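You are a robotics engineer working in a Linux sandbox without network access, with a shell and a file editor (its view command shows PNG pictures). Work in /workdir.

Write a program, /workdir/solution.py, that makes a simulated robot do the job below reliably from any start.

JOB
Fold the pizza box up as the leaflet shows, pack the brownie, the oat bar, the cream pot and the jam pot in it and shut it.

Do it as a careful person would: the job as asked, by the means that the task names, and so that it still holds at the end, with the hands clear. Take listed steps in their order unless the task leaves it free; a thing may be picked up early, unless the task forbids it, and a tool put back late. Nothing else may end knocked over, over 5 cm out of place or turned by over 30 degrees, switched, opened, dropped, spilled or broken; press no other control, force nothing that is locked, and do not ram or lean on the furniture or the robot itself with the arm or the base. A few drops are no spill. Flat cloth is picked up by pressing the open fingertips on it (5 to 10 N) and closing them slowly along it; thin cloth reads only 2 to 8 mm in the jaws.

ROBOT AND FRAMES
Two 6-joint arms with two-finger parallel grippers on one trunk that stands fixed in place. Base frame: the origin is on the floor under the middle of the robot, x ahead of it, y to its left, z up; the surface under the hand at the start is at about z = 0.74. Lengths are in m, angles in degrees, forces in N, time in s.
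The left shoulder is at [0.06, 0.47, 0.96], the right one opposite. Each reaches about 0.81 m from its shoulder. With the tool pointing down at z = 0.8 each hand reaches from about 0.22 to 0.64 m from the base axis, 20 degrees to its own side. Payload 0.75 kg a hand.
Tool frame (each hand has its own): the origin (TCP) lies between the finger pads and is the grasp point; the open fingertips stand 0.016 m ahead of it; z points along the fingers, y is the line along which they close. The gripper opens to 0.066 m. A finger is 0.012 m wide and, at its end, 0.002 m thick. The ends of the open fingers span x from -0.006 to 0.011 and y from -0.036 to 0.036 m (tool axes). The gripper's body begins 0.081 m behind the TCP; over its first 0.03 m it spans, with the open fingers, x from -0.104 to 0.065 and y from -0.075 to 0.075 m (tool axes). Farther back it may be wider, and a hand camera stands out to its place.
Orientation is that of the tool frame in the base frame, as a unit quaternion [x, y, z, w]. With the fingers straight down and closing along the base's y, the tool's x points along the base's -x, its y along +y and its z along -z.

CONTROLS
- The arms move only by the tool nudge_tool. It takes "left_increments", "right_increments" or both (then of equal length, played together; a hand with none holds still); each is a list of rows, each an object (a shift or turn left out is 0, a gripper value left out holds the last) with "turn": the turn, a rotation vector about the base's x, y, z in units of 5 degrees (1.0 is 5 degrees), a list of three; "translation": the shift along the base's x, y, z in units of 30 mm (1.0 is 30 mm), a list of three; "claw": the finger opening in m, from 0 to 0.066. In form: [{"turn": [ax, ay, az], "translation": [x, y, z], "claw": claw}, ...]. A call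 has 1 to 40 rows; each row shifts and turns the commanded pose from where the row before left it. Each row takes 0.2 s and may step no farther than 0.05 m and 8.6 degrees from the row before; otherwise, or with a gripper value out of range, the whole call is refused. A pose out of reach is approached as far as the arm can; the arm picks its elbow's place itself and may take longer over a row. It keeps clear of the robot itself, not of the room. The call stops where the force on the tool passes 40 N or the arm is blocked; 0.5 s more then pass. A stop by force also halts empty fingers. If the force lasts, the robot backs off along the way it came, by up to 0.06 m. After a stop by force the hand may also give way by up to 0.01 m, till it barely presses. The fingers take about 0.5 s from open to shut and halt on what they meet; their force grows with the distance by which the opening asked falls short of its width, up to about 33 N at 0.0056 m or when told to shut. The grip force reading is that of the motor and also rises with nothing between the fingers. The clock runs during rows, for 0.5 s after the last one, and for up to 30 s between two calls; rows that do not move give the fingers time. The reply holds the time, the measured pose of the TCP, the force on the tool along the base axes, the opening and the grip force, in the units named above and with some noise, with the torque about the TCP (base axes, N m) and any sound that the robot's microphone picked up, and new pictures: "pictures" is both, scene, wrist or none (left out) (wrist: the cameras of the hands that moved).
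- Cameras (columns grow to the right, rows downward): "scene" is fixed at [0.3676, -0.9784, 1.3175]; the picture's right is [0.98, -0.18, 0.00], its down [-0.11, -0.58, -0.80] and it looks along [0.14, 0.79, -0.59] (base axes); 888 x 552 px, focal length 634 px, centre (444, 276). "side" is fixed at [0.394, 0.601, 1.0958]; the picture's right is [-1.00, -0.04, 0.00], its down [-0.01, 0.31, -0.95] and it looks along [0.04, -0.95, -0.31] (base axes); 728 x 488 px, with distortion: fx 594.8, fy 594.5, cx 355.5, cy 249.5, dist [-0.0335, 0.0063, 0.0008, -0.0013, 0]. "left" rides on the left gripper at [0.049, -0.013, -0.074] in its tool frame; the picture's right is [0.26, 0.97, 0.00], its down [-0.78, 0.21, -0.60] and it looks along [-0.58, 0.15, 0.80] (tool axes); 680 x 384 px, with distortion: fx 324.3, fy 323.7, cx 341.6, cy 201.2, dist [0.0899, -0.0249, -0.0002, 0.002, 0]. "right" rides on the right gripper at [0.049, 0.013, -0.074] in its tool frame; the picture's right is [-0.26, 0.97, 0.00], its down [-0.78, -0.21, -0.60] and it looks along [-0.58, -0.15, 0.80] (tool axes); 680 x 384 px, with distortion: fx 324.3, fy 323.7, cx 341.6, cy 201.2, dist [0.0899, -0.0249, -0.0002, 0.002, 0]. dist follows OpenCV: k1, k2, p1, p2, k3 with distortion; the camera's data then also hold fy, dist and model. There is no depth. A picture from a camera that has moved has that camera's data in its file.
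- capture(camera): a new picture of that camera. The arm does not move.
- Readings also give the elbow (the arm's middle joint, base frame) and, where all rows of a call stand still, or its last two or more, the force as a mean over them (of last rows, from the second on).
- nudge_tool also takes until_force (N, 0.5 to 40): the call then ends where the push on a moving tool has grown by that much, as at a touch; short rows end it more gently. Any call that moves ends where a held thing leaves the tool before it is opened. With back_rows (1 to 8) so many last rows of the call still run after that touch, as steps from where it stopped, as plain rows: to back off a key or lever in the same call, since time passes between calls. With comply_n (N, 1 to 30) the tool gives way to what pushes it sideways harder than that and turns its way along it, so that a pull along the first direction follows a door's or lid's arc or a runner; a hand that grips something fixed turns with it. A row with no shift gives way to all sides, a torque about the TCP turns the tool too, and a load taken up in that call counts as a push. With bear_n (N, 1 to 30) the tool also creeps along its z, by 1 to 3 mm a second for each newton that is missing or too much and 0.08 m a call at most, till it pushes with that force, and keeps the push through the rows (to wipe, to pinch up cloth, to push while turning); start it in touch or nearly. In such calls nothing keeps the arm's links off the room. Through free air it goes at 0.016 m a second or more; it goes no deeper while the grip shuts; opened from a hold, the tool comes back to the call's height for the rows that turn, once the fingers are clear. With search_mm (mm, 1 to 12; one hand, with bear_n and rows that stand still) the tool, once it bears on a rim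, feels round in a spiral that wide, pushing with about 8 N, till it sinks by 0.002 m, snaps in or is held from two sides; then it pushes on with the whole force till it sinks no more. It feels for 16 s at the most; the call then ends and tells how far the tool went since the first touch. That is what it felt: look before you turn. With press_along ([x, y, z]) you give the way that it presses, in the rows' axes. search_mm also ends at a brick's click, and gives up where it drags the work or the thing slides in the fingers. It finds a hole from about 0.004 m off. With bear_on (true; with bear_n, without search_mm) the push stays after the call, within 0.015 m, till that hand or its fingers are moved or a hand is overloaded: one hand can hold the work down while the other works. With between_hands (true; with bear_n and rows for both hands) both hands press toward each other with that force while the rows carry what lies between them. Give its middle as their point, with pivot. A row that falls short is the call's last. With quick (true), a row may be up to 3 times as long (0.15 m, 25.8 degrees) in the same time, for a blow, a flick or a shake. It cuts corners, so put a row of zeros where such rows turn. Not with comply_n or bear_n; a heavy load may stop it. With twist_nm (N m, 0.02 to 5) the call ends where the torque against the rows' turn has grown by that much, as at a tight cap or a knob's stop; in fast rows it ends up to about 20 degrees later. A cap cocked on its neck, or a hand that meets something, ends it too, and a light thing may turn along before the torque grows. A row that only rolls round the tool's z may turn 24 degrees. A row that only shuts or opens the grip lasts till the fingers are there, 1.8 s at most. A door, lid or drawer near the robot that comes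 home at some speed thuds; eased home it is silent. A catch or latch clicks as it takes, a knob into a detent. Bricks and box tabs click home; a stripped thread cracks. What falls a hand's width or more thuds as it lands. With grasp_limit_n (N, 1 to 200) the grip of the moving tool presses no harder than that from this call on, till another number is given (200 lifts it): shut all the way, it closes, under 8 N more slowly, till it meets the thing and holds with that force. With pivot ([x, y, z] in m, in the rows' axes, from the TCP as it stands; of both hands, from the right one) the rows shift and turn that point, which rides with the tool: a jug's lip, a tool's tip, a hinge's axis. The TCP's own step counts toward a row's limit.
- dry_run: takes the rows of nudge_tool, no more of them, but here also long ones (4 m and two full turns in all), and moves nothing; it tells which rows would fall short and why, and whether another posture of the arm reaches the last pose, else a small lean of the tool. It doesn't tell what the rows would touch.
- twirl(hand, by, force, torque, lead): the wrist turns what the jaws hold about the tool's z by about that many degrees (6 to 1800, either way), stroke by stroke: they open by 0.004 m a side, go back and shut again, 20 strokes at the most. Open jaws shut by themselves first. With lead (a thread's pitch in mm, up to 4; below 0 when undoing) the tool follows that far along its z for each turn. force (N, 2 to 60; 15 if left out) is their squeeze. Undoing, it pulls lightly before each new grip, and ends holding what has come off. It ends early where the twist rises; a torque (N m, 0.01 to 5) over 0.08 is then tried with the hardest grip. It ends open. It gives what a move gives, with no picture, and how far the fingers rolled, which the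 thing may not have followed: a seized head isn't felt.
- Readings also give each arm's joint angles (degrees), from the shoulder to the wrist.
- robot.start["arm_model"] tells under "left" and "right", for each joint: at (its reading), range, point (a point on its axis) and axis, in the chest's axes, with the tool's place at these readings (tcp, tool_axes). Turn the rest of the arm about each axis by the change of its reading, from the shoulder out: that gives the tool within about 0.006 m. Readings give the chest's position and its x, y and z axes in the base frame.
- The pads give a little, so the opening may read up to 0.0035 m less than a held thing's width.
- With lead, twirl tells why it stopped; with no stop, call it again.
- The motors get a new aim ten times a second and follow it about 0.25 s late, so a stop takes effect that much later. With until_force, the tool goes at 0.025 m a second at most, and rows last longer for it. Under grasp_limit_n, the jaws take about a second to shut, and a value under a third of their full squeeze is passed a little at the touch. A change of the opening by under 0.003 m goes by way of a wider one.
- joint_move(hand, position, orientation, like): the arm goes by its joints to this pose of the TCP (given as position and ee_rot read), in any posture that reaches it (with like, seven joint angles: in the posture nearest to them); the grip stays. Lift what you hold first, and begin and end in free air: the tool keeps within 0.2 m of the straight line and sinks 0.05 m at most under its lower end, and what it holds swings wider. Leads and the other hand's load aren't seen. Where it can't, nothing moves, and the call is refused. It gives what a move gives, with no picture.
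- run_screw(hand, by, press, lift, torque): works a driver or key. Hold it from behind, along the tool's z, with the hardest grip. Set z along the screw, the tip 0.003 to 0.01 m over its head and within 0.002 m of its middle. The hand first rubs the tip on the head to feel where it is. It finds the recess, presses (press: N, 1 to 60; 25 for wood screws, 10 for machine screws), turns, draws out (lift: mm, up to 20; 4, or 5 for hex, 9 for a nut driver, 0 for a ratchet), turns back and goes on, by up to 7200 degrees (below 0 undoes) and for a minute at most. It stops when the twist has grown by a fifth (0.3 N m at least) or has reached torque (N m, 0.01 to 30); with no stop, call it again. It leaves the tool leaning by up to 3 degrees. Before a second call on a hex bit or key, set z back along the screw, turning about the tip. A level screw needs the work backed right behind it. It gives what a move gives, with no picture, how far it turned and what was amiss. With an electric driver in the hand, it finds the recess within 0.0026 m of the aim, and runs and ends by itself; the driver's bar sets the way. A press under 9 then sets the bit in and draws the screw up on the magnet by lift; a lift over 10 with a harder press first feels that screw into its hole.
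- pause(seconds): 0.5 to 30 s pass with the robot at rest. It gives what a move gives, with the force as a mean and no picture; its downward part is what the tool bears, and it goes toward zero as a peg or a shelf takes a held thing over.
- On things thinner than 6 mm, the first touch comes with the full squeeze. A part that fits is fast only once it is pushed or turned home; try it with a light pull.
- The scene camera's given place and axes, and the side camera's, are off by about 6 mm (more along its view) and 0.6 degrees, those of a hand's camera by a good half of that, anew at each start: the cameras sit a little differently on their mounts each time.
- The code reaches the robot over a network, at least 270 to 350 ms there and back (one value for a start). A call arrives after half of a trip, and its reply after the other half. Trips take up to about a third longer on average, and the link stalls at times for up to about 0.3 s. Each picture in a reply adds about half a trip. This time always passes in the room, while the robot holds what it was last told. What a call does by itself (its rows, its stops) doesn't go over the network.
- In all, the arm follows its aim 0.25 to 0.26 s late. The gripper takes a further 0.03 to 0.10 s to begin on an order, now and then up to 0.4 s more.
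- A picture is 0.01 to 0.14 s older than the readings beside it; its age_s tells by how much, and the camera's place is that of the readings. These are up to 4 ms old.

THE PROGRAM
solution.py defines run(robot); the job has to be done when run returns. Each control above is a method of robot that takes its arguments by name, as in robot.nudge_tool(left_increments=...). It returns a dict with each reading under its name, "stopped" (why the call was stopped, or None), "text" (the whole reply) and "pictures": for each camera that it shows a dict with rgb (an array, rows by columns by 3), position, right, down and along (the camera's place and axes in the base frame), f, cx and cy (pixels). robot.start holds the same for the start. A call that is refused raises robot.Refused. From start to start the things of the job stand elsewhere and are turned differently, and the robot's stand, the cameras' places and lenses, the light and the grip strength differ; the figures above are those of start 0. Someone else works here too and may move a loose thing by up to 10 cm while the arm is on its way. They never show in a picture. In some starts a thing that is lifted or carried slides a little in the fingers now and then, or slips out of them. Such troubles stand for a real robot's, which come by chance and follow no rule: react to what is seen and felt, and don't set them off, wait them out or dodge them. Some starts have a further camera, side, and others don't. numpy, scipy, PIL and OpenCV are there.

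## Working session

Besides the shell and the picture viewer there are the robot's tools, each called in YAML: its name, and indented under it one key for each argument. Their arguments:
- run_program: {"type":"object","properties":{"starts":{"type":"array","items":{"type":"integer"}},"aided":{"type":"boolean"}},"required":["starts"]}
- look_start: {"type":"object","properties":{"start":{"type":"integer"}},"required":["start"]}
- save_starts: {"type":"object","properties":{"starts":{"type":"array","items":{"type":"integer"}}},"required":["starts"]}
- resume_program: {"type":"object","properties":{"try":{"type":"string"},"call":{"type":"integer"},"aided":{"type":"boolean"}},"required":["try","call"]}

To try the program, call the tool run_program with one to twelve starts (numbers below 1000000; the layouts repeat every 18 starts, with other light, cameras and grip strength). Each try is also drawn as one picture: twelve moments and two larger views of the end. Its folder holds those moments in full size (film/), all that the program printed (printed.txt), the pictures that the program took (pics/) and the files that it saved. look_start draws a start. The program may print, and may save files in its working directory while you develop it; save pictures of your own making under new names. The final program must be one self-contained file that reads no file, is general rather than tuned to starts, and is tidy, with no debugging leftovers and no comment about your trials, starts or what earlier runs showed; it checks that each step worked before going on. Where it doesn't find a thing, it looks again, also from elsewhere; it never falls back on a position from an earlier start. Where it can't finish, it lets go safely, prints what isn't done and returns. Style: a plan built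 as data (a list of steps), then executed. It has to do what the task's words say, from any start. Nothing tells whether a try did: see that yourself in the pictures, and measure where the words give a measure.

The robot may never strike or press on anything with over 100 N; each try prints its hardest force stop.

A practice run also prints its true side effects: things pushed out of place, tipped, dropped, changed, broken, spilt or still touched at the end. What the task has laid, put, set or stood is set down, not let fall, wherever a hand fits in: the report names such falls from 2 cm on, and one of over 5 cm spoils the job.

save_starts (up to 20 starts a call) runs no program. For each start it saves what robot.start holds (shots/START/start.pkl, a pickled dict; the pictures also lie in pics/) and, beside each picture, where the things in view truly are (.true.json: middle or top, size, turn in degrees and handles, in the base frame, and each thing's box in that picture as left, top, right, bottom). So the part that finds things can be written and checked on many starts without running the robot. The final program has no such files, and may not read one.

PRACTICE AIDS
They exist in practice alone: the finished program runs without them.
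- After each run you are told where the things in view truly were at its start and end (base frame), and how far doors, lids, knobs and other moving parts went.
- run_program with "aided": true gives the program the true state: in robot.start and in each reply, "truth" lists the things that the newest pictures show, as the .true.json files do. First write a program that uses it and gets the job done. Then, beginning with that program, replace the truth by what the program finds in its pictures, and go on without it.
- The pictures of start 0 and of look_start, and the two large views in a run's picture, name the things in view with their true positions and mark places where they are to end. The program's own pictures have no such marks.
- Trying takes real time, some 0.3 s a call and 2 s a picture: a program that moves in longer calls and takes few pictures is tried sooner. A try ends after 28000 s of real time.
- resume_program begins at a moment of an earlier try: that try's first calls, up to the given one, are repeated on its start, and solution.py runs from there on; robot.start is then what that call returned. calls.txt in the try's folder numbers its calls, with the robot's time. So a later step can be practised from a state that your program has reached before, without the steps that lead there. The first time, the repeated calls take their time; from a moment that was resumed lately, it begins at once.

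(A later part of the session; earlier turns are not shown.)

```bash
cd /workdir/dev; ls; wc -l src/*.py; cat mk.sh; cat final.py; cat e_full.py; cat e_inj.py
```

```text
a.png
all0.png
all1.png
an1.py
an14.py
an14b.py
an14c.py
an14d.py
an14e.py
an2.py
b.png
bench.py
bench2.py
bench3.py
cal.py
dry.py
e.py
e1.py
e_full.py
e_inj.py
e_tog.py
f00.png
f04.png
f05.png
f06.png
f07.png
f08.png
f09.png
f10.png
f11.png
f12.png
f13.png
f14.png
f15.png
f16.png
final.py
fit0.py
g1.py
kin.py
lag0.npy
lag13.npy
lag7.npy
lib0.py
lib1.py
lk.py
m1_old.py
meas0.pkl
meas13.pkl
meas7.pkl
mk.sh
mont.py
off.py
old
old_m4.py
p0.py
p1.py
p2.py
pnp0.pkl
reach.py
rep.py
snk.pkl
src
t1.py
t10.py
t11.py
t12.py
t13.py
t14.py
t15.py
t16.py
t17.py
t18.py
t19.py
t2.py
t20.py
t21.py
t22.py
t23.py
t24.py
t25.py
t26.py
t27.py
t28.py
t29.py
t3.py
t30.py
t31.py
t32.py
t33.py
t34.py
t35.py
t36.py
t37.py
t38.py
t39.py
t4.py
t5.py
t6.py
t7.py
t8.py
t9.py
tau0.npz
tau13.npz
tau7.npz
top.py
tv.py
util.py
v.py
x.py
x_old.py
x_old2.py
x_old3.py
x_old4.py
  100 src/dev.py
  115 src/m0_geom.py
  109 src/m1_card.py
  343 src/m2_sight.py
  169 src/m3_arm.py
   92 src/m4_job.py
  399 src/m5_fold.py
  181 src/m6_lid.py
   83 src/m7_a_snack.py
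  168 src/m7_pack.py
   30 src/m8_plan.py
 1789 total
cd /workdir/dev; cat src/m*.py src/dev.py cal.py x.py e.py > ../solution.py; python -m py_compile ../solution.py


def withdraw(arm):
    """Set down what a hand carries, let go and get clear."""
    arm.anchor()
    if arm.claw == 0 and arm.width > 25:
        arm.move(Pose([*arm.goal.p[:2], arm.job.sight.box.p[2] + 7], arm.goal.R), step=5, until_force=8)
    arm.move(arm.goal, claw=min(OPEN, arm.width + 12), wait=3, grasp_limit_n=200)
    arm.move(arm.goal @ Pose(-60 * Z), step=12)
    arm.park()


def run(robot):
    job = Job(robot)
    for number, (step, *details) in enumerate(PLAN):
        try:
            step(job, *details)
        except (Trouble, robot.Refused) as reason:
            print(f'Stopped: {reason}. Not done:')
            for step, *details in PLAN[number:]:
                print('-', step.__name__.replace('_', ' '), *(detail for detail in details if isinstance(detail, str)))
            for arm in (job.left, job.right):
                try:
                    withdraw(arm)
                except (Trouble, robot.Refused) as reason:
                    print(f'The {arm.name} hand stays where it is: {reason}.')
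            return
    print('The box is folded, packed and shut.')
def main(robot):
    job=Job(robot); Dev.th={t['name']:t for t in robot.start.get('truth',[])}
    steps(job,PLAN[:1]); print('edge',job.edge)
    steps(job,PLAN[1:],('lock_front','lift_lid','raise_lid','tuck_flap','press_lid','hold_front'))
    job.call('pause',seconds=10)
def main(robot):
    global poke, flap_is_in
    job=Job(robot); Dev.th={t['name']:t for t in robot.start.get('truth',[])}
    mode=int(abs(robot.start['left_position'][0]*1e4)+abs(robot.start['right_position'][1]*1e4))%4
    steps(job,PLAN[:1]); print('edge',job.edge,'MODE',mode)
    steps(job,PLAN[1:-1],('lock_front',))
    poke0,in0,calls=poke,flap_is_in,[]
    def flap_is_in(job):
        v=in0(job); calls.append(v); print('FLAPIN',Dev.n,v,tstr()); return v and not (mode==0 and len(calls)==1)
    def poke(job,y,z,opening=0):
        return poke0(job,y-(9 if mode==1 and not calls and opening and z<80 else 0),z,opening)
    steps(job,PLAN[-1:],('shut_lid',))
    job.call('pause',seconds=10)
```

```bash
cd /workdir/dev; cat src/m0_geom.py src/m1_card.py
```

```text
"""Fold a pizza box blank, pack four snacks in it and shut it.

Lengths are in mm and angles in degrees. The box frame lies on the table under the middle of
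the box's floor: x toward its right side, y toward its lid, z up.
"""
import cv2
import numpy as np
from scipy.ndimage import map_coordinates
from scipy.spatial.transform import Rotation

X, Y, Z = np.eye(3)
TIP = np.array([3.2, 0, 16])
OPEN = 66.0


class Trouble(Exception):
    """A step could not be finished."""


def vec(*values):
    return np.array(values, float)


def unit(v):
    return v / np.linalg.norm(v, axis=-1, keepdims=True)


def polar(angle):
    return vec(np.cos(np.radians(angle)), np.sin(np.radians(angle)))


def ramp(value, low, high):
    return np.clip((value - low) / (high - low), 0, 1)


def turn(axis, angle):
    return cv2.Rodrigues(np.radians(angle) * np.asarray(axis, float))[0]


def rotvec(R):
    return Rotation.from_matrix(R).as_rotvec(degrees=True)


def wrap(angle):
    return (angle + 180) % 360 - 180


class Pose:
    """A rigid placement; pose @ pose chains two, pose(points) carries points."""

    def __init__(self, p=(0, 0, 0), R=np.eye(3)):
        self.p, self.R = np.array(p, float), R

    def __matmul__(self, other):
        return Pose(self(other.p), self.R @ other.R)

    def __call__(self, points):
        return np.asarray(points, float) @ self.R.T + self.p

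    def __add__(self, shift):
        return Pose(self.p + shift, self.R)

    def inv(self):
        return Pose(-self.p @ self.R, self.R.T)

    def toward(self, other, share):
        return Pose(self.p + share * (other.p - self.p), turn(rotvec(other.R @ self.R.T), share) @ self.R)


def swing(point, axis, angle):
    """The turn about a line."""
    R = turn(axis, angle)
    return Pose(point - R @ point, R)


class Chain:
    """An arm's six joints, from the shoulder to the middle between the fingertips."""
    JOINTS = [0, 1, 3, 4, 5, 6]

    def __init__(self, model, chest):
        self.zero = np.array(model['at'])[self.JOINTS]
        self.range = np.array(model['range'])[self.JOINTS]
        self.points = chest(1000 * np.array(model['point'])[self.JOINTS])
        self.axes = unit(np.array(model['axis'])[self.JOINTS]) @ chest.R.T
        tool = Pose(1000 * np.array(model['tcp']), Rotation.from_matrix(np.array(model['tool_axes']).T).as_matrix())
        self.tool = chest @ tool @ Pose(TIP)

    def forward(self, q):
        """The fingertips' pose and each joint's axis and point."""
        R, p, axes, points = np.eye(3), np.zeros(3), np.empty((6, 3)), np.empty((6, 3))
        for i in range(6):
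            axes[i], points[i] = R @ self.axes[i], R @ self.points[i] + p
            R = R @ turn(self.axes[i], q[i] - self.zero[i])
            p = points[i] - R @ self.points[i]
        return Pose(p, R) @ self.tool, axes, points

    def inverse(self, pose, q):
        """The joint angles near q for a pose, and how far they miss it."""
        for _ in range(40):
            now, axes, points = self.forward(q)
            miss = np.r_[pose.p - now.p, 200 * np.radians(rotvec(pose.R @ now.R.T))]
            if np.linalg.norm(miss) < 0.02:
                break
            J = np.vstack([np.cross(axes, now.p - points).T, 200 * axes.T])
            step = np.degrees(J.T @ np.linalg.solve(J @ J.T + 10 * np.eye(6), miss))
            q = np.clip(q + step * min(1, 20 / np.abs(step).max()), *self.range.T)
        return q, np.linalg.norm(miss)

    def weight(self, q):
        """Roughly the torque that the arm's own weight puts on each joint, in N m."""
        pose, axes, points = self.forward(q)
        masses = [(0.9, pose(vec(15, 0, -136)), 6), (0.7, (points[2] + points[4]) / 2, 3), (1.2, (points[1] + points[2]) / 2, 2)]
        return sum(-0.00981 * kg * np.cross(axes, at - points)[:, 2] * (np.arange(6) < n) for kg, at, n in masses)


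CARD = 3.0


class Panel:
    """A convex piece of the blank, as it lies flat, with the crease that joins it to its parent."""

    def __init__(self, parent, crease, out, outline):
        self.parent, self.out = parent, vec(*out, 0)
        self.crease, self.axis = vec(*crease, CARD / 2), np.cross(self.out, Z)
        self.outline = np.array(outline, float)
        along = np.roll(self.outline, -1, 0) - self.outline
        normals = unit(along[:, ::-1] * [1, -1])
        self.normals = normals * np.sign((self.outline[0] - self.outline.mean(0)) @ normals[0])
        self.planes = np.vstack([Z, -Z, np.c_[self.normals, np.zeros(len(normals))]])
        self.limits = np.r_[CARD, 0, (self.normals * self.outline).sum(1)]

    def covers(self, points):
        return (points[:, :2] @ self.normals.T <= self.limits[2:]).all(1)


def strip(y0, half0, y1, half1, x=0):
    return [(x - half0, y0), (x + half0, y0), (x + half1, y1), (x - half1, y1)]


def blank():
    panels = {
        'floor': Panel(None, (0, 0), (0, 1), strip(-91.5, 86.5, 91.5, 86.5)),
        'front wall': Panel('floor', (0, -91.5), (0, -1), strip(-91.5, 88, -134.6, 88)),
        'wall top': Panel('front wall', (0, -134.6), (0, -1), strip(-134.6, 83.5, -141.6, 83.5)),
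        'inner wall': Panel('wall top', (0, -141.6), (0, -1), strip(-141.6, 83.5, -182.3, 81.2)),
        'back wall': Panel('floor', (0, 91.5), (0, 1), strip(91.5, 87, 135.2, 87)),
        'lid': Panel('back wall', (0, 135.2), (0, 1), strip(135.2, 82.7, 308, 82.7)),
        'lid flap': Panel('lid', (0, 308.6), (0, 1), strip(308, 77.3, 342, 66))}
    for side, s in (('right', 1), ('left', -1)):
        for name, parent, crease, out, outline in [
                ('side', 'floor', (86.5, 0), (1, 0), [(86.5, -88), (129.8, -88), (129.8, 88), (86.5, 88)]),
                ('front ear', side + ' side', (0, -88), (0, -1), [(90, -88), (90, -143.8), (118, -143.8), (128, -123), (128, -88)]),
                ('back ear', side + ' side', (0, 88), (0, 1), [(90, 88), (90, 138.2), (118, 138.2), (128, 118), (128, 88)]),
                ('lid wing', 'lid', (81.5, 0), (1, 0), [(82.7, 139.5), (94.5, 144.4), (106.8, 159), (117.3, 178.6), (117.3, 287), (82.7, 301.2)]),
                ('tab', 'inner wall', (0, -182), (0, -1), strip(-182.3, 16.5, -185.2, 15, 48))]:
            panels[f'{side} {name}'] = Panel(parent, np.multiply(crease, [s, 1]), np.multiply(out, [s, 1]), np.multiply(outline, [s, 1]))
    return panels


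PANELS = blank()
NAMES = list(PANELS)
SLOTS = [Panel(None, (0, 0), (0, 1), strip(-86.8, 18, -82.4, 18, x)) for x in (-47.8, 47.8)]


def folded(angles):
    """Each panel's pose in the box frame."""
    poses = {'floor': Pose()}
    for name, panel in list(PANELS.items())[1:]:
        poses[name] = poses[panel.parent] @ swing(panel.crease, panel.axis, angles[name])
    return poses


def hangs_on(name, ancestor):
    return name is not None and (name == ancestor or hangs_on(PANELS[name].parent, ancestor))


def rim_points(panel, spacing):
    points, normals = [], []
    for a, b, normal in zip(panel.outline, np.roll(panel.outline, -1, 0), panel.normals):
        length = np.linalg.norm(b - a)
        if length > 8:
            for share in np.linspace(2.5 / length, 1 - 2.5 / length, max(2, round(length / spacing))):
                points.append([*(a + share * (b - a)), CARD])
                normals.append([*normal, 0])
    return np.reshape(points, (-1, 3)), np.reshape(normals, (-1, 3))


def joined(points, normals):
    """Whether the blank goes on beyond these points of a panel's rim."""
    return np.any([panel.covers(points + 0.5 * normals) for panel in PANELS.values()], 0)


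def card_edges():
    """Points on the cut edges of both faces and on the creases' outside, in the flat blank: panel, place and direction."""
    parts = []
    for name, panel in [*PANELS.items(), *(('floor', slot) for slot in SLOTS)]:
        points, normals = rim_points(panel, 5)
        slot = panel in SLOTS
        for face, keep in ((points, slot | ~joined(points, normals)), (points - CARD * Z, np.full(len(points), not slot))):
            parts.append((np.full(keep.sum(), NAMES.index(name)), face[keep], np.cross(Z, normals[keep])))
    return [np.concatenate(column) for column in zip(*parts)]


EDGE_PANEL, EDGE_POINT, EDGE_ALONG = card_edges()
WHITE = {name: np.r_[True, True, joined((panel.outline + np.roll(panel.outline, -1, 0)) / 2, panel.normals)] for name, panel in PANELS.items()}
OWNERS = np.array([[hangs_on(name, ancestor) for ancestor in NAMES] for name in NAMES])


def cast(poses, origin, rays):
    """For rays in the box frame: how bright a face they first meet (1 white, less in shade, 0 none), and how far away."""
    depth, white = np.full(len(rays), np.inf), np.zeros(len(rays))
    for name, panel in PANELS.items():
        start, ways = poses[name].inv()(origin), rays @ poses[name].R
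        rate = ways @ panel.planes.T + 1e-12
        reach = (panel.limits - panel.planes @ start) / rate
        entries = np.where(rate < 0, reach, -np.inf)
        enter = entries.max(1)
        hit = (enter > 0) & (enter < np.where(rate > 0, reach, np.inf).min(1)) & (enter < depth)
        faces = WHITE[name] * np.where(panel.planes @ poses[name].R[2] > 0.5, 1, 0.3)
        face = np.r_[1, faces[1:]][entries[hit].argmax(1)]
        if name == 'floor':
            face *= ~np.any([slot.covers(start + enter[hit, None] * ways[hit]) for slot in SLOTS], 0)
        depth[hit], white[hit] = enter[hit], face
    return white, depth
```

```bash
cd /workdir/dev; cat src/m2_sight.py
```

```text
class Picture:
    """A camera's picture, with the lens and the place that the robot reports for it."""

    def __init__(self, camera, data, joints=None, opening=OPEN):
        self.camera, self.rgb, self.joints, self.opening = camera, np.asarray(data['rgb']), joints, opening
        self.focal = vec(data['f'], data.get('fy', data['f']))
        self.centre = vec(data['cx'], data['cy'])
        self.dist = np.array(data.get('dist', np.zeros(5)), float)
        axes = Rotation.from_matrix(np.array([data['right'], data['down'], data['along']]).T).as_matrix()
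        self.reported = Pose(1000 * np.array(data['position']), axes)
        self.size = vec(*self.rgb.shape[1::-1])
        light, red, yellow = cv2.split(against_wood(self.rgb))
        self.wood = ramp(cv2.GaussianBlur(red + yellow, (0, 0), 1), -0.22, -0.08) * ramp(light, -1.1, -0.7)
        self.blue = cv2.GaussianBlur(self.rgb[:, :, 2].astype(np.float32), (0, 0), 0.7)
        self.bright = np.percentile(self.blue, 97)
        self.glow = cv2.dilate(np.max(self.rgb, 2), np.ones((7, 7)))
        self.clear = np.ones(self.blue.shape, np.uint8)
        self.gaps = None

    def project(self, points):
        """Pixels of points given in the camera's axes."""
        xy = np.clip(points[..., :2] / np.maximum(points[..., 2:], 1), -1.5, 1.5)
        k1, k2, p1, p2, k3 = self.dist
        r = (xy * xy).sum(-1, keepdims=True)
        skew = 2 * xy * (xy @ [p2, p1])[..., None] + r * [p2, p1]
        return (xy * (1 + r * (k1 + r * (k2 + r * k3))) + skew) * self.focal + self.centre

    def rays(self, pixels):
        xy = (pixels - self.centre) / self.focal
        for _ in range(5):
            rays = np.concatenate([xy, np.ones_like(xy[..., :1])], -1)
            xy = xy + (pixels - self.project(rays * 10)) / self.focal
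        return unit(np.concatenate([xy, np.ones_like(xy[..., :1])], -1))

    def at(self, pixels):
        """The rows and columns of these pixels."""
        u, v = np.moveaxis(np.clip(pixels + 0.5, 0, self.size - 1).astype(int), -1, 0)
        return v, u

    def shows(self, pixels):
        return ((pixels > 5) & (pixels < self.size - 6)).all(-1) & (self.clear[self.at(pixels)] > 0)

    def lit(self, pixels):
        """Whether there is anything bright near these pixels."""
        return self.glow[self.at(pixels)] > 0.3 * self.bright

    def gap(self, pixels, normals, most):
        """How far each pixel is from a white-to-dark edge that faces the way of its normal, as a share of most;
        more where its white side lies on bare wood."""
        if self.gaps is None:
            level = np.log(self.blue * (1 - 0.3 * self.wood) + 0.08 * self.bright)
            gx, gy = (cv2.Sobel(level, cv2.CV_32F, *d) / 8 for d in ((1, 0), (0, 1)))
            ridge = cv2.Canny((gx * 2000).astype(np.int16), (gy * 2000).astype(np.int16), 130, 200, L2gradient=True) > 0
            ridge &= (cv2.dilate(self.blue, np.ones((5, 5))) > 0.42 * self.bright) & (self.clear > 0)
            facing = np.degrees(np.arctan2(-gy, -gx))
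            self.gaps = np.array([cv2.distanceTransform(np.uint8(~(ridge & (np.abs(wrap(facing - 22.5 * k)) < 28))), cv2.DIST_L2, 3) for k in range(16)])
        k = np.round(np.degrees(np.arctan2(normals[..., 1], normals[..., 0])) / 22.5).astype(int) % 16
        bare = 0.7 * self.wood[self.at(pixels - 0.7 * most * normals)]
        return np.where(self.shows(pixels), np.minimum(self.gaps[(k, *self.at(pixels))] / most, 1) + bare, 0.7)

    def edges(self, pixels, normals, reach, level=None):
        """The offset along each normal to a white-to-dark edge; whether there is one; whether the spot is lit."""
        steps = np.arange(-reach - 2, reach + 2.1, 0.5)
        line = pixels[:, None] + steps[None, :, None] * normals[:, None]
        value = map_coordinates(self.blue if level is None else level, [line[..., 1], line[..., 0]], order=1, mode='nearest')
        before, after = value[:, :-8], value[:, 8:]
        slope = value[:, 3:-5] - value[:, 5:-3]
        good = (np.minimum(after, value[:, 6:-2]) < 0.72 * before) & (before > 0.35 * self.bright)
        k = (slope * good * (1 - 0.3 * np.abs(steps[4:-4]) / reach)).argmax(1)
        rows = np.arange(len(k))
        found = good[rows, k] & (k > 0) & (k < slope.shape[1] - 1)
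        k = np.clip(k, 1, slope.shape[1] - 2)
        a, b, c = (slope[rows, k + i] for i in (-1, 0, 1))
        offset = steps[k + 4] + 0.5 * np.clip(0.5 * (a - c) / np.minimum(a - 2 * b + c, -1e-6), -1, 1)
        return offset, found, value.max(1) > 0.35 * self.bright


def against_wood(rgb):
    """How much lighter, redder and yellower than the table each pixel is, in logarithms."""
    red, green, blue = np.moveaxis(np.log(cv2.GaussianBlur(np.float32(rgb), (0, 0), 0.6) + 4), -1, 0)
    shades = np.dstack([red, red - green, green - blue])
    wood = (np.abs(shades - [4.9, 0.3, 0.39]) < [0.7, 0.12, 0.13]).all(-1)
    return shades - np.float32(np.median(shades[wood], 0) if wood.sum() > 500 else [4.9, 0.3, 0.39])


def finger_edges():
    """Points on the outline of the open fingertips as a hand's camera sees them, in the fingertips' frame."""
    points, dark, along = [], [], []
    for s in (1, -1):
        high, low = vec(4.8, 32.7 * s, 0), vec(-4.8, 32.7 * s, 0)
        for a, b, inward in [(high, low, -Z), (low, low + vec(-4, s, -12), X), (high + vec(0.3, 1.2 * s, 0), high + vec(2.4, 7.5 * s, -12), -X)]:
            for share in np.linspace(0.2, 0.8, 6):
                points.append(a + share * (b - a))
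                along.append(unit(b - a))
                dark.append(inward)
    return np.array(points), np.array(along), np.array(dark)


FINGER_POINT, FINGER_ALONG, FINGER_DARK = finger_edges()
FINGER_HULL = np.array([(6.8, 31, 2), (-6.5, 31, 2), (6.8, 36, 2), (18, 35, -62), (-28, 35, -62), (14, 74, -62), (-28, 74, -62)])


class Sight:
    """What the pictures tell, as one Kalman filter: the box's place and fold angles, and the errors of the
    arms' readings and of the cameras' mounts. Each picture's card edges are matched with a model of the blank."""

    def __init__(self, chains):
        self.chains, self.index, spread = chains, {}, []
        parts = [('box', [150, 150, 2, 30]), ('folds', [0.01] * len(NAMES)), ('scene', [8] * 3 + [0.7] * 3), ('shake', [0.3] * 3 + [0.08] * 3)]
        for hand in chains:
            parts += [(hand, [3, 3, 5, 0.3, 0.3, 0.3]), (hand + ' foot', [4, 4, 4]),
                      (hand + ' joints', [0.8, 1, 1, 2, 2, 3.5]), (hand + ' sag', [0.001, 0.05, 0.05, 0.3, 0.3, 0.001])]
        for name, sigmas in parts:
            self.index[name] = np.arange(len(spread), len(spread) + len(sigmas))
            spread += sigmas
        self.x, self.P = np.zeros(len(spread)), np.diag(np.square(spread))
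        self.x[self.index['box']] = 430, -220, 740, 180
        for hand in chains:
            self.x[self.index[hand + ' sag']] = 0, 0.08, 0, -0.25, -0.35, 0

    def __getitem__(self, name):
        return self.x[self.index[name]]

    def fold_index(self, name):
        return self.index['folds'][NAMES.index(name)]

    @property
    def box(self):
        return Pose(self['box'][:3], turn(Z, self['box'][3]))

    @property
    def angles(self):
        return dict(zip(NAMES, self['folds']))

    def bend(self, hand, q):
        """How far the true joint angles lie from their readings."""
        return self[hand + ' joints'] + self[hand + ' sag'] * self.chains[hand].weight(q)

    def hand(self, hand, q):
        """Where the fingertips truly are at these joint readings."""
        return self.chains[hand].forward(q + self.bend(hand, q))[0] + self[hand + ' foot']

    def doubt(self, shift=0.0, spin=0.0, folds=None):
        """Allow for the box having moved, and for creases having changed by about so much: {panel: (angle, spread)}."""
        i = self.index['box']
        self.P[i, i] += np.square([shift, shift, 0, spin])
        for name, (angle, spread) in (folds or {}).items():
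            i = self.fold_index(name)
            self.P[i, :] = self.P[:, i] = 0
            self.x[i], self.P[i, i] = angle, spread ** 2

    def mount(self, picture):
        """A hand camera's pose in the fingertips' frame."""
        given = self.chains[picture.camera].forward(picture.joints)[0].inv() @ picture.reported
        return given @ Pose(self[picture.camera][:3], turn(self[picture.camera][3:], 1))

    def eye(self, picture):
        if picture.joints is None:
            pose = picture.reported @ Pose(self['scene'][:3], turn(self['scene'][3:], 1))
        else:
            pose = self.hand(picture.camera, picture.joints) @ self.mount(picture)
        return pose @ Pose(self['shake'][:3], turn(self['shake'][3:], 1))

    def mask_fingers(self, picture):
        if picture.joints is not None:
            for s in (1, -1):
                pixels = picture.project(self.mount(picture).inv()((FINGER_HULL + (picture.opening - OPEN) / 2 * Y) * [1, s, 1]))
                cv2.fillConvexPoly(picture.clear, cv2.convexHull(pixels.astype(np.int32)), 0)

    def outline(self, picture, among=None):
        """The model's white-to-dark edges in a picture: their numbers, places in the box frame, pixels, normals and brightness."""
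        poses, eye = folded(self.angles), self.box.inv() @ self.eye(picture)
        n = np.arange(len(EDGE_PANEL)) if among is None else np.flatnonzero(among[EDGE_PANEL])
        R, p = (np.array([getattr(poses[name], part) for name in NAMES])[EDGE_PANEL[n]] for part in 'Rp')
        points = np.einsum('nij,nj->ni', R, EDGE_POINT[n]) + p
        local = eye.inv()(points)
        pixels = picture.project(local)
        run = picture.project(eye.inv()(points + np.einsum('nij,nj->ni', R, EDGE_ALONG[n]))) - pixels
        keep = picture.shows(pixels) & (local[:, 2] > 20) & (np.linalg.norm(run, axis=1) > 0.25 * picture.focal[0] / local[:, 2])
        n, points, pixels, normals = n[keep], points[keep], pixels[keep], unit(run[keep])[:, ::-1] * [1, -1]
        probes = pixels[:, None] + vec(-1.7, -0.5, 0.5, 1.7)[:, None] * normals[:, None]
        bright, depth = (a.reshape(-1, 4) for a in cast(poses, eye.p, picture.rays(probes.reshape(-1, 2)) @ eye.R.T))
        white = bright > 0
        own = np.abs(depth[:, 1:3].min(1) - np.linalg.norm(points - eye.p, axis=1)) < 5
        keep = own & (white[:, 0] == white[:, 1]) & (white[:, 1] != white[:, 2]) & (white[:, 2] == white[:, 3])
        return n[keep], points[keep], pixels[keep], (normals * np.where(white[:, :1], 1, -1))[keep], bright[keep].max(1)

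    def slopes(self, picture, n, points):
        """How the pixels of these model points move with each entry of the state."""
        box, eye, poses = self.box, self.eye(picture), folded(self.angles)
        world, degree = box(points), np.radians(1)
        moves = np.zeros((len(points), len(self.x), 3))
        i = self.index['box']
        moves[:, i[:3]] = np.eye(3)
        moves[:, i[3]] = degree * np.cross(Z, world - box.p)
        for k, name in enumerate(NAMES[1:], 1):
            hinge = box @ poses[name]
            moves[:, self.fold_index(name)] = degree * OWNERS[EDGE_PANEL[n], k, None] * np.cross(hinge.R @ PANELS[name].axis, world - hinge(PANELS[name].crease))
        if picture.joints is not None:
            hand = picture.camera
            _, axes, joints = self.chains[hand].forward(picture.joints + self.bend(hand, picture.joints))
            moves[:, self.index[hand + ' foot']] = -np.eye(3)
            moves[:, self.index[hand + ' joints']] = -degree * np.cross(axes, world[:, None] - joints)
            moves[:, self.index[hand + ' sag']] = moves[:, self.index[hand + ' joints']] * self.chains[hand].weight(picture.joints)[:, None]
        return self.lens_slopes(picture, eye.inv()(world), moves @ eye.R, (picture.camera, 'shake'))

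    def lens_slopes(self, picture, local, moves, mounts):
        for name in mounts:
            moves[:, self.index[name][:3]] = -np.eye(3)
            moves[:, self.index[name][3:]] = -np.radians(1) * np.cross(np.eye(3), local[:, None])
        lens = np.stack([picture.project(local + 0.5 * d) - picture.project(local - 0.5 * d) for d in np.eye(3)], 1)
        return moves @ lens

    def correct(self, prior, slopes, offsets, weights):
        """One step of the iterated update; returns the covariance that goes with it."""
        info = np.linalg.inv(self.P) + slopes.T @ (weights[:, None] * slopes)
        self.x = prior + np.linalg.solve(info, slopes.T @ (weights * (offsets + slopes @ (self.x - prior))))
        return np.linalg.inv(info)

    def see_fingers(self, picture):
        """Place a hand's camera on its hand by where it shows the open fingertips."""
        prior, level = self.x.copy(), cv2.GaussianBlur(np.float32(picture.rgb.max(2)), (0, 0), 0.7)
        for reach in (20, 12, 6, 3, 2):
            back = self.mount(picture).inv()
            pixels = picture.project(back(FINGER_POINT))
            normals = unit(picture.project(back(FINGER_POINT + FINGER_ALONG)) - pixels)[:, ::-1] * [1, -1]
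            normals *= np.sign(((picture.project(back(FINGER_POINT + FINGER_DARK)) - pixels) * normals).sum(1))[:, None]
            offsets, found, _ = picture.edges(pixels, normals, reach, level)
            slopes = self.lens_slopes(picture, back(FINGER_POINT), np.zeros((len(pixels), len(self.x), 3)), (picture.camera,))
            after = self.correct(prior, np.einsum('ndk,nk->nd', slopes, normals), offsets, 0.3 * found / (1 + (3 * offsets / reach) ** 2))
        if found.mean() < 0.75 or np.median(np.abs(offsets)) > 0.8:
            self.x = prior
            return False
        self.P = after
        return True

    def search(self, pictures, prior, among):
        """Move the state to where the model's edges lie best on the pictures', within what is in doubt."""
        root, views = np.linalg.cholesky(self.P), []
        for picture in pictures:
            self.mask_fingers(picture)
            n, points, pixels, normals, _ = self.outline(picture, among)
            if len(n) >= 12:
                some = np.linspace(0, len(n) - 1, min(len(n), 160)).astype(int)
                views.append((picture, pixels[some], normals[some], np.einsum('ndk,de->nke', self.slopes(picture, n[some], points[some]), root)))
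        if not views:
            return
        slopes = np.concatenate([view[3] for view in views])
        _, strength, modes = np.linalg.svd(slopes.reshape(-1, len(root)) / np.sqrt(len(slopes)), full_matrices=False)
        modes, strength = modes[strength > 1], strength[strength > 1]
        if not len(modes):
            return
        here, random = modes @ np.linalg.solve(root, self.x - prior), np.random.default_rng(len(slopes))
        best = np.zeros((1, len(modes)))
        for spread in np.geomspace(1.3 * strength[0], 1, 7):
            trials = best[random.integers(len(best), size=900)] + random.normal(size=(900, len(modes))) * np.minimum(1, spread / strength)
            trials = np.vstack([best, trials])
            gaps = [picture.gap(pixels + np.einsum('nke,te->tnk', rates @ modes.T, trials), normals, 3 + 0.6 * spread) for picture, pixels, normals, rates in views]
            best = trials[np.argsort(np.hstack(gaps).mean(1) + 0.004 * ((trials + here) ** 2).sum(1))[:20]]
        self.x = self.x + root @ modes.T @ best[0]

    def update(self, picture, among=None, least=0.5, others=()):
        """Take in a picture, with the help of others of the same moment. False, with nothing changed, if the model does not fit it."""
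        i = self.index['shake']
        self.P[i, :] = self.P[:, i] = 0
        self.x[i], self.P[i, i] = 0, np.square([0.3] * 3 + [0.08] * 3)
        prior, self.shown = self.x.copy(), 0
        self.search([picture, *others], prior, among)
        for reach in (8, 5, 3, 2.5, 2.5):
            n, points, pixels, normals, bright = self.outline(picture, among)
            if len(n) < 12:
                self.x = prior
                return False
            offsets, found, lit = picture.edges(pixels, normals, reach)
            slopes = np.einsum('ndk,nk->nd', self.slopes(picture, n, points), normals)
            after = self.correct(prior, slopes, offsets, 0.2 * found / (1 + (3 * offsets / reach) ** 2))
        near = found & (np.abs(offsets) < 1.5)
        self.shown = bright @ lit
        bare = bright @ picture.wood[picture.at(pixels - 3 * normals)]
        self.match = bright @ near / max(self.shown, 1), near.sum(), bare / max(self.shown, 1)
        if bright @ near < max(12, least * self.shown) or bare > 0.12 * self.shown + 3:
            self.x = prior
            return False
        self.P = after
        return True

    def find_box(self, picture, span, spin, among=None):
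        """Look for the box, folded as it is, anywhere within span and spin of where it was thought to be."""
        _, points, pixels, normals, _ = self.outline(picture, among)
        some = np.linspace(0, len(points) - 1, 100).astype(int)
        back, origin, places = self.eye(picture).inv(), self['box'], []
        shifts = np.mgrid[-span:span + 1:10, -span:span + 1:10, 0:1].reshape(3, -1).T + origin[:3]
        for change in np.arange(-spin, spin + 1, 3):
            trial = picture.project(back(shifts[:, None] + points[some] @ turn(Z, origin[3] + change).T))
            cost = picture.gap(trial, normals[some] @ turn(Z, change)[:2, :2], 12).mean(1)
            places.append((cost.min(), *shifts[cost.argmin()], origin[3] + change))
        x, P, i = self.x, self.P, self.index['box'][[0, 1, 3]]
        for _, *place in sorted(places)[:4]:
            self.x, self.P = x.copy(), P.copy()
            self.x[self.index['box']] = place
            self.P[i, :] = self.P[:, i] = 0
            self.P[i, i] = np.square([12, 12, 3])
            if self.update(picture, among):
                return True
        self.x, self.P = x, P
        return False

    def scan(self, pictures, name, low, high, among):
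        """Try a crease at all angles in a range; keep the one that the pictures bear out best."""
        i, angles, scores = self.fold_index(name), np.arange(low, high + 1, 2.0), []
        for self.x[i] in angles:
            score = 0
            for picture in pictures:
                n, _, pixels, normals, _ = self.outline(picture, among)
                near = picture.joints is not None
                lit = picture.lit(pixels)
                score += (1 if near else 0.5) * (lit * (0.6 - picture.gap(pixels, normals, 7 if near else 3))).sum()
            scores.append(score)
        self.doubt(folds={name: (angles[np.argmax(scores)], 2.5)})
        self.scores = angles, np.array(scores)
        return max(scores)

    @staticmethod
    def moved(ranges):
        """For each panel, which of these creases move it."""
        return OWNERS[:, [name in ranges for name in NAMES]]

    def observe(self, pictures, ranges, shift):
        """Take in pictures after the box may have slid by about shift, and creases may have moved within ranges.
        False if the first shows enough of the box's place and does not fit, or if the box has gone much farther."""
        names, moved = [name for name in NAMES if name in ranges], self.moved(ranges)
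        self.doubt(shift, shift / 4, {name: (np.clip(self.angles[name], *ranges[name]), 0.01) for name in names})
        before = self.x.copy(), self.P.copy()
        found = [(self.update(picture, ~moved.any(1), 0.38 if names else 0.45, pictures[k + 1:]), self.shown > 60) for k, picture in enumerate(pictures)]
        gone = np.linalg.norm((self.x - before[0])[self.index['box'][:2]])
        if not any(fits for fits, _ in found) or found[0] == (False, True) or gone > 3 * shift + 4:
            self.x, self.P = before
            return False
        for k, name in enumerate(names):
            self.scan(pictures, name, *ranges[name], moved[:, k] & ~moved[:, k + 1:].any(1))
        return not names or any([self.update(picture, least=0.45) for picture in pictures])
```

```bash
cd /workdir/dev; cat src/m3_arm.py src/m4_job.py
```

```text
FRICTION = vec(0.15, 0.75, 0.4, 0.1, 0.15, 0.15)
STIFFNESS = vec(2.2, 4.4, 4, 1.35, 2.5, 0.18)
# Rays of the right hand's camera in the tool's axes: its middle, and one that passes clear of the fingers.
AHEAD, ABOVE_TIPS = vec(-0.58, -0.15, 0.8), vec(-0.33, -0.09, 0.94)


def down(azimuth):
    """Fingers straight down, with the camera's side toward this azimuth."""
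    return turn(Z, azimuth) @ np.diag([1.0, -1, -1])


class Arm:
    """Moves one hand's fingertips to true poses in the base frame, allowing for the joints' errors, friction and give."""

    def __init__(self, job, name):
        self.job, self.name, self.chain = job, name, job.sight.chains[name]
        self.slack = np.zeros(6)
        self.claw = self.claw_sent = self.width
        self.anchor()

    def reading(self, name):
        return np.array(self.job.reply[f'{self.name}_{name}'])

    @property
    def q(self):
        tool = Pose(1000 * self.reading('position'), Rotation.from_quat(self.reading('ee_rot')).as_matrix())
        return self.chain.inverse(tool @ Pose(TIP), self.reading('joint angles')[Chain.JOINTS])[0]

    @property
    def pose(self):
        return self.job.sight.hand(self.name, self.q)

    @property
    def width(self):
        return 1000 * float(self.reading('gripper_width'))

    def anchor(self):
        """Reckon the next move from where the hand has come to rest."""
        self.q_goal, self.goal, self.load = self.q, self.pose, np.zeros(6)
        self.aim = self.chain.forward(self.q_goal + FRICTION * self.slack)[0]

    def solve(self, pose, q=None):
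        """The joint readings at which the fingertips have this pose, and how far they miss it."""
        sight, miss = self.job.sight, 0
        if q is None:
            way = pose.p - 200 * pose.R[:, 2] - self.chain.points[0]
            mirror = np.sign(self.chain.axes[0, 2])
            q = vec(mirror * np.degrees(np.arctan2(way[1], way[0])), 25, 80, 0, 70, 0)
            q[5] = mirror * rotvec(self.chain.forward(q)[0].R.T @ pose.R)[2]
        for _ in range(2):
            bend = sight.bend(self.name, q)
            q, miss = self.chain.inverse(pose + -sight[self.name + ' foot'], q + bend)
            q = q - bend
        return q, miss

    def reaches(self, pose):
        """Whether the pose is in easy reach."""
        q, miss = self.solve(pose)
        return miss < 1 and q[2] > 36

    def easier(self, path):
        """Which of two ways round, 1 or -1, the wrist takes a path with less strain."""
        return min((1, -1), key=lambda side: max(abs(q[5]) + 100 * miss for q, miss in map(self.solve, path(side))))

    def facing(self, target, R, distance, ray=AHEAD):
        """A pose in reach from which the hand's camera has a point in view, along this ray."""
        pose = Pose(target - R @ ((distance * ray + vec(46, 13, -90)) * [1, 1 if self.name == 'right' else -1, 1]), R)
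        for _ in range(15):
            if not self.reaches(pose):
                pose += 20 * unit((self.chain.points[0] - pose.p) * [1, 1, 0])
        return pose

    def rows_to(self, q, claw):
        """The rows that take the command on to these joint readings. Small changes of the opening are held back, since the jaws would open wide for them."""
        self.slack = np.clip(self.slack + (q - self.q_goal) / 0.12, -1, 1)
        if self.load[2] < -10:
            self.slack[1] = max(self.slack[1], 0.2)
        pose, axes, points = self.chain.forward(q)
        give = (np.cross(axes, pose.p - points) @ self.load[:3] + axes @ self.load[3:]) / 1000 / STIFFNESS
        aim = self.chain.forward(q + FRICTION * self.slack + give)[0]
        shift, spin = aim(-TIP) - self.aim(-TIP), rotvec(aim.R @ self.aim.R.T)
        count = int(max(np.linalg.norm(shift) / 49, np.linalg.norm(spin) / 8.5)) + 1
        self.q_goal, self.aim = q, aim
        row, claw = {'translation': (shift / count / 30).tolist(), 'turn': (spin / count / 5).tolist()}, float(np.clip(claw, 0, OPEN))
        if abs(claw - self.claw_sent) > 3.05 or claw == OPEN:
            row['claw'], self.claw_sent = claw / 1000, claw
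        return [row] * count

    def send(self, rows, free, **options):
        for first in range(0, len(rows), 40):
            reply = self.job.call('nudge_tool', **{self.name + '_increments': rows[first:first + 40]}, **options)
            if reply['stopped']:
                self.slack, self.claw_sent = np.zeros(6), self.width
                break
        if free or reply['stopped']:
            self.anchor()
        return reply

    def move(self, *path, claw=None, step=30, spin=7, free=True, push=None, wait=0, **options):
        """Go straight from pose to pose; claw may list one opening for each. push is the force and the torque
        (N mm, about the fingertips) to put on what the fingers touch; in touch it lasts till another is given."""
        rows, stops, start = [], [], self.load
        end = push if push is not None else np.zeros(6) if free else start
        for pose, self.claw in zip(path, np.broadcast_to(self.claw if claw is None else claw, len(path))):
            count = int(max(np.linalg.norm(pose.p - self.goal.p) / step, np.linalg.norm(rotvec(pose.R @ self.goal.R.T)) / spin)) + 1
            stops += [(self.goal.toward(pose, i / count), self.claw) for i in range(1, count + 1)]
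            self.goal = pose
        stops += stops[-1:] * wait
        for i, (pose, opening) in enumerate(stops, 1):
            q, miss = self.solve(pose, self.q_goal)
            if miss > 6:
                raise Trouble(f'the {self.name} hand cannot reach {pose.p.round()}')
            self.load = start + (end - start) * min(1, i / min(3, len(stops)))
            rows += self.rows_to(q, opening)
        return self.send(rows, free, **options)

    def travel(self, pose, claw=None, height=850):
        """Go to a pose by the joints, through free air, with the fingertips at that height or higher on the way."""
        self.claw = self.claw if claw is None else claw
        q, miss = self.solve(pose)
        if miss > 2:
            raise Trouble(f'the {self.name} hand cannot reach {pose.p.round()}')
        stops = [self.solve(self.goal + max(0, height - self.goal.p[2]) * Z, self.q_goal)[0], self.solve(pose + max(0, height - pose.p[2]) * Z, q)[0], q]
        rows, self.goal, self.load = [], pose, np.zeros(6)
        for stop in stops:
            start = self.q_goal
            count = int(np.max(np.abs(stop - start) / [5, 5, 5, 7, 7, 7.5]) + 0.9)
            for i in range(1, count + 1):
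                rows += self.rows_to(start + (stop - start) * i / count, self.claw)
        return self.send(rows or self.rows_to(q, self.claw), True)

    def park(self):
        """Get out of the other hand's way and out of the pictures."""
        pose = Pose([370, 520, 980], down(180)) if self.name == 'left' else Pose([330, -430, 1010], down(190))
        if np.linalg.norm(self.goal.p - pose.p) > 30:
            self.travel(pose, claw=OPEN, height=900 if self.name == 'left' else 1000)

    def settle(self, pose, within=1.2, tries=3, **options):
        """Correct what the soft joints have left of a move."""
        for _ in range(tries):
            now = self.pose
            if np.linalg.norm(now.p - pose.p) < within and np.linalg.norm(rotvec(now.R @ pose.R.T)) < 0.6 * within:
                break
            self.move(pose, wait=1, **options)


class Cell:
    """The robot, its arms and what it has seen."""

    def __init__(self, robot):
        self.robot, self.reply, self.clicks = robot, robot.start, 0
        chest = Pose(1000 * np.array(self.reply['chest position']), np.array(self.reply['chest axes']).T)
        self.sight = Sight({hand: Chain(self.reply['arm_model'][hand], chest) for hand in ('right', 'left')})
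        self.right, self.left = Arm(self, 'right'), Arm(self, 'left')

    def call(self, control, **arguments):
        reply = getattr(self.robot, control)(**arguments)
        self.reply = {**self.reply, **reply}
        self.clicks += str(reply.get('heard')).count('click')
        return reply

    def picture(self, camera):
        data = self.call('capture', camera=camera)['pictures'][camera]
        if camera == 'scene':
            return Picture(camera, data)
        arm = getattr(self, camera)
        return Picture(camera, data, arm.q, arm.width)


class Job(Cell):
    """The robot at work on the box."""

    def __init__(self, robot):
        super().__init__(robot)
        self.snacks, self.edge, self.station = snacks(), None, None

    def look(self, ranges=None, shift=6):
        """See where the box lies, and how the creases named stand within their ranges."""
        sight, ranges = self.sight, ranges or {}
        cameras = ['scene', 'right'] if sight.angles['back wall'] < 15 else ['right', 'scene'] if sight.angles['lid'] > 80 else ['right']
        for attempt in range(4):
            pictures = [self.picture(camera) for camera in cameras]
            if sight.observe(pictures, ranges, shift):
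                return
            if sight.find_box(pictures[0], 130, 36, ~sight.moved(ranges).any(1)) and sight.observe(pictures, ranges, 3):
                return
            self.overlook(*[(0, 0), (60, -30), (-40, 30), (0, 0)][attempt])
        raise Trouble('the box cannot be made out')

    def overlook(self, along=0, azimuth=0):
        """Bring the right hand's camera over the box, high enough to clear a lid that stands up."""
        box = self.sight.box
        self.right.travel(self.right.facing(box([0, along, 0]), box.R @ down(azimuth), 350, ABOVE_TIPS), claw=OPEN, height=1000 * (self.sight.angles['back wall'] > 15))

    def clear_way(self, arm):
        (self.left if arm is self.right else self.right).park()

    def look_down(self, ranges=None, shift=3):
        self.clear_way(self.right)
        self.overlook()
        self.look(ranges, shift)

    def hover(self, place, claw=OPEN):
        """Bring the right hand to a pose that goes with the box, and look; again if the box has been moved meanwhile."""
        for _ in range(3):
            pose = place()
            if np.linalg.norm(self.right.goal.p - pose.p) < 25 and np.linalg.norm(rotvec(self.right.goal.R @ pose.R.T)) < 8:
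                return
            self.right.travel(pose, claw=claw)
            self.look(shift=2)
        raise Trouble('the box does not stay in its place')


VIEWS = {'right': [((0, 40), 0, (0, 0), 280), ((0, -80), 70, (0, 20), 200), ((0, 200), -70, (20, 0), 210), ((0, 130), 20, (0, -35), 200)],
         'left': [((0, -60), -70, (0, 0), 360), ((0, -100), -120, (20, 0), 280), ((0, -100), -10, (25, 0), 260), ((0, -80), -60, (20, 15), 290)]}


def table_edge(sight, picture):
    """How far ahead the table's near edge lies: where its wood begins, to the right of the robot's middle."""
    xs, ys = np.meshgrid(np.arange(120, 420, 4), np.arange(-600, 100, 10))
    pixels = picture.project(sight.eye(picture).inv()(np.dstack([xs, ys, np.full(xs.shape, sight.box.p[2])])))
    u, v = np.moveaxis(np.clip(pixels, 0, picture.size - 1).astype(int), -1, 0)
    red, _, blue = np.moveaxis(cv2.blur(picture.rgb, (3, 3))[v, u].astype(float), -1, 0)
    wood = picture.shows(pixels) & (red > 1.45 * blue + 10) & (red > 0.3 * picture.bright)
    share = wood.mean(0)
    return xs[0, np.argmax(share > 0.35 * share.max())]


def card_share(job, picture, points):
    """At what share of these points, given in the box frame, a picture shows white card."""
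    job.sight.mask_fingers(picture)
    pixels = picture.project((job.sight.eye(picture).inv() @ job.sight.box)(points))
    u, v = pixels[picture.shows(pixels)].astype(int).T
    light, _, yellow = against_wood(picture.rgb)[v, u].T
    return np.mean((light > -0.7) & (yellow < -0.17)) if len(u) else 0


def survey(job):
    """Find the blank, and learn the right arm's errors from pictures of it taken in several postures."""
    sight, arm = job.sight, job.right
    job.left.park()
    for spot in ([330, -420, 1020], [300, -150, 1050], [350, -600, 1000]):
        arm.travel(Pose(spot, down(180)))
        scene = job.picture('scene')
        if sight.find_box(scene, 190, 54):
            break
    else:
        raise Trouble('the blank is not to be seen')
    job.edge = table_edge(sight, scene)
    calibrate(job, job.right)


def calibrate(job, arm):
    """Learn an arm's errors from pictures of the blank taken in several postures."""
    sight = job.sight
    for target, azimuth, lean, distance in VIEWS[arm.name]:
        arm.travel(arm.facing(sight.box([*target, 0]), sight.box.R @ turn([*lean, 0], 1) @ down(azimuth), distance))
        picture = job.picture(arm.name)
        sight.see_fingers(picture)
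        if not sight.update(picture):
            job.look(shift=20)
```

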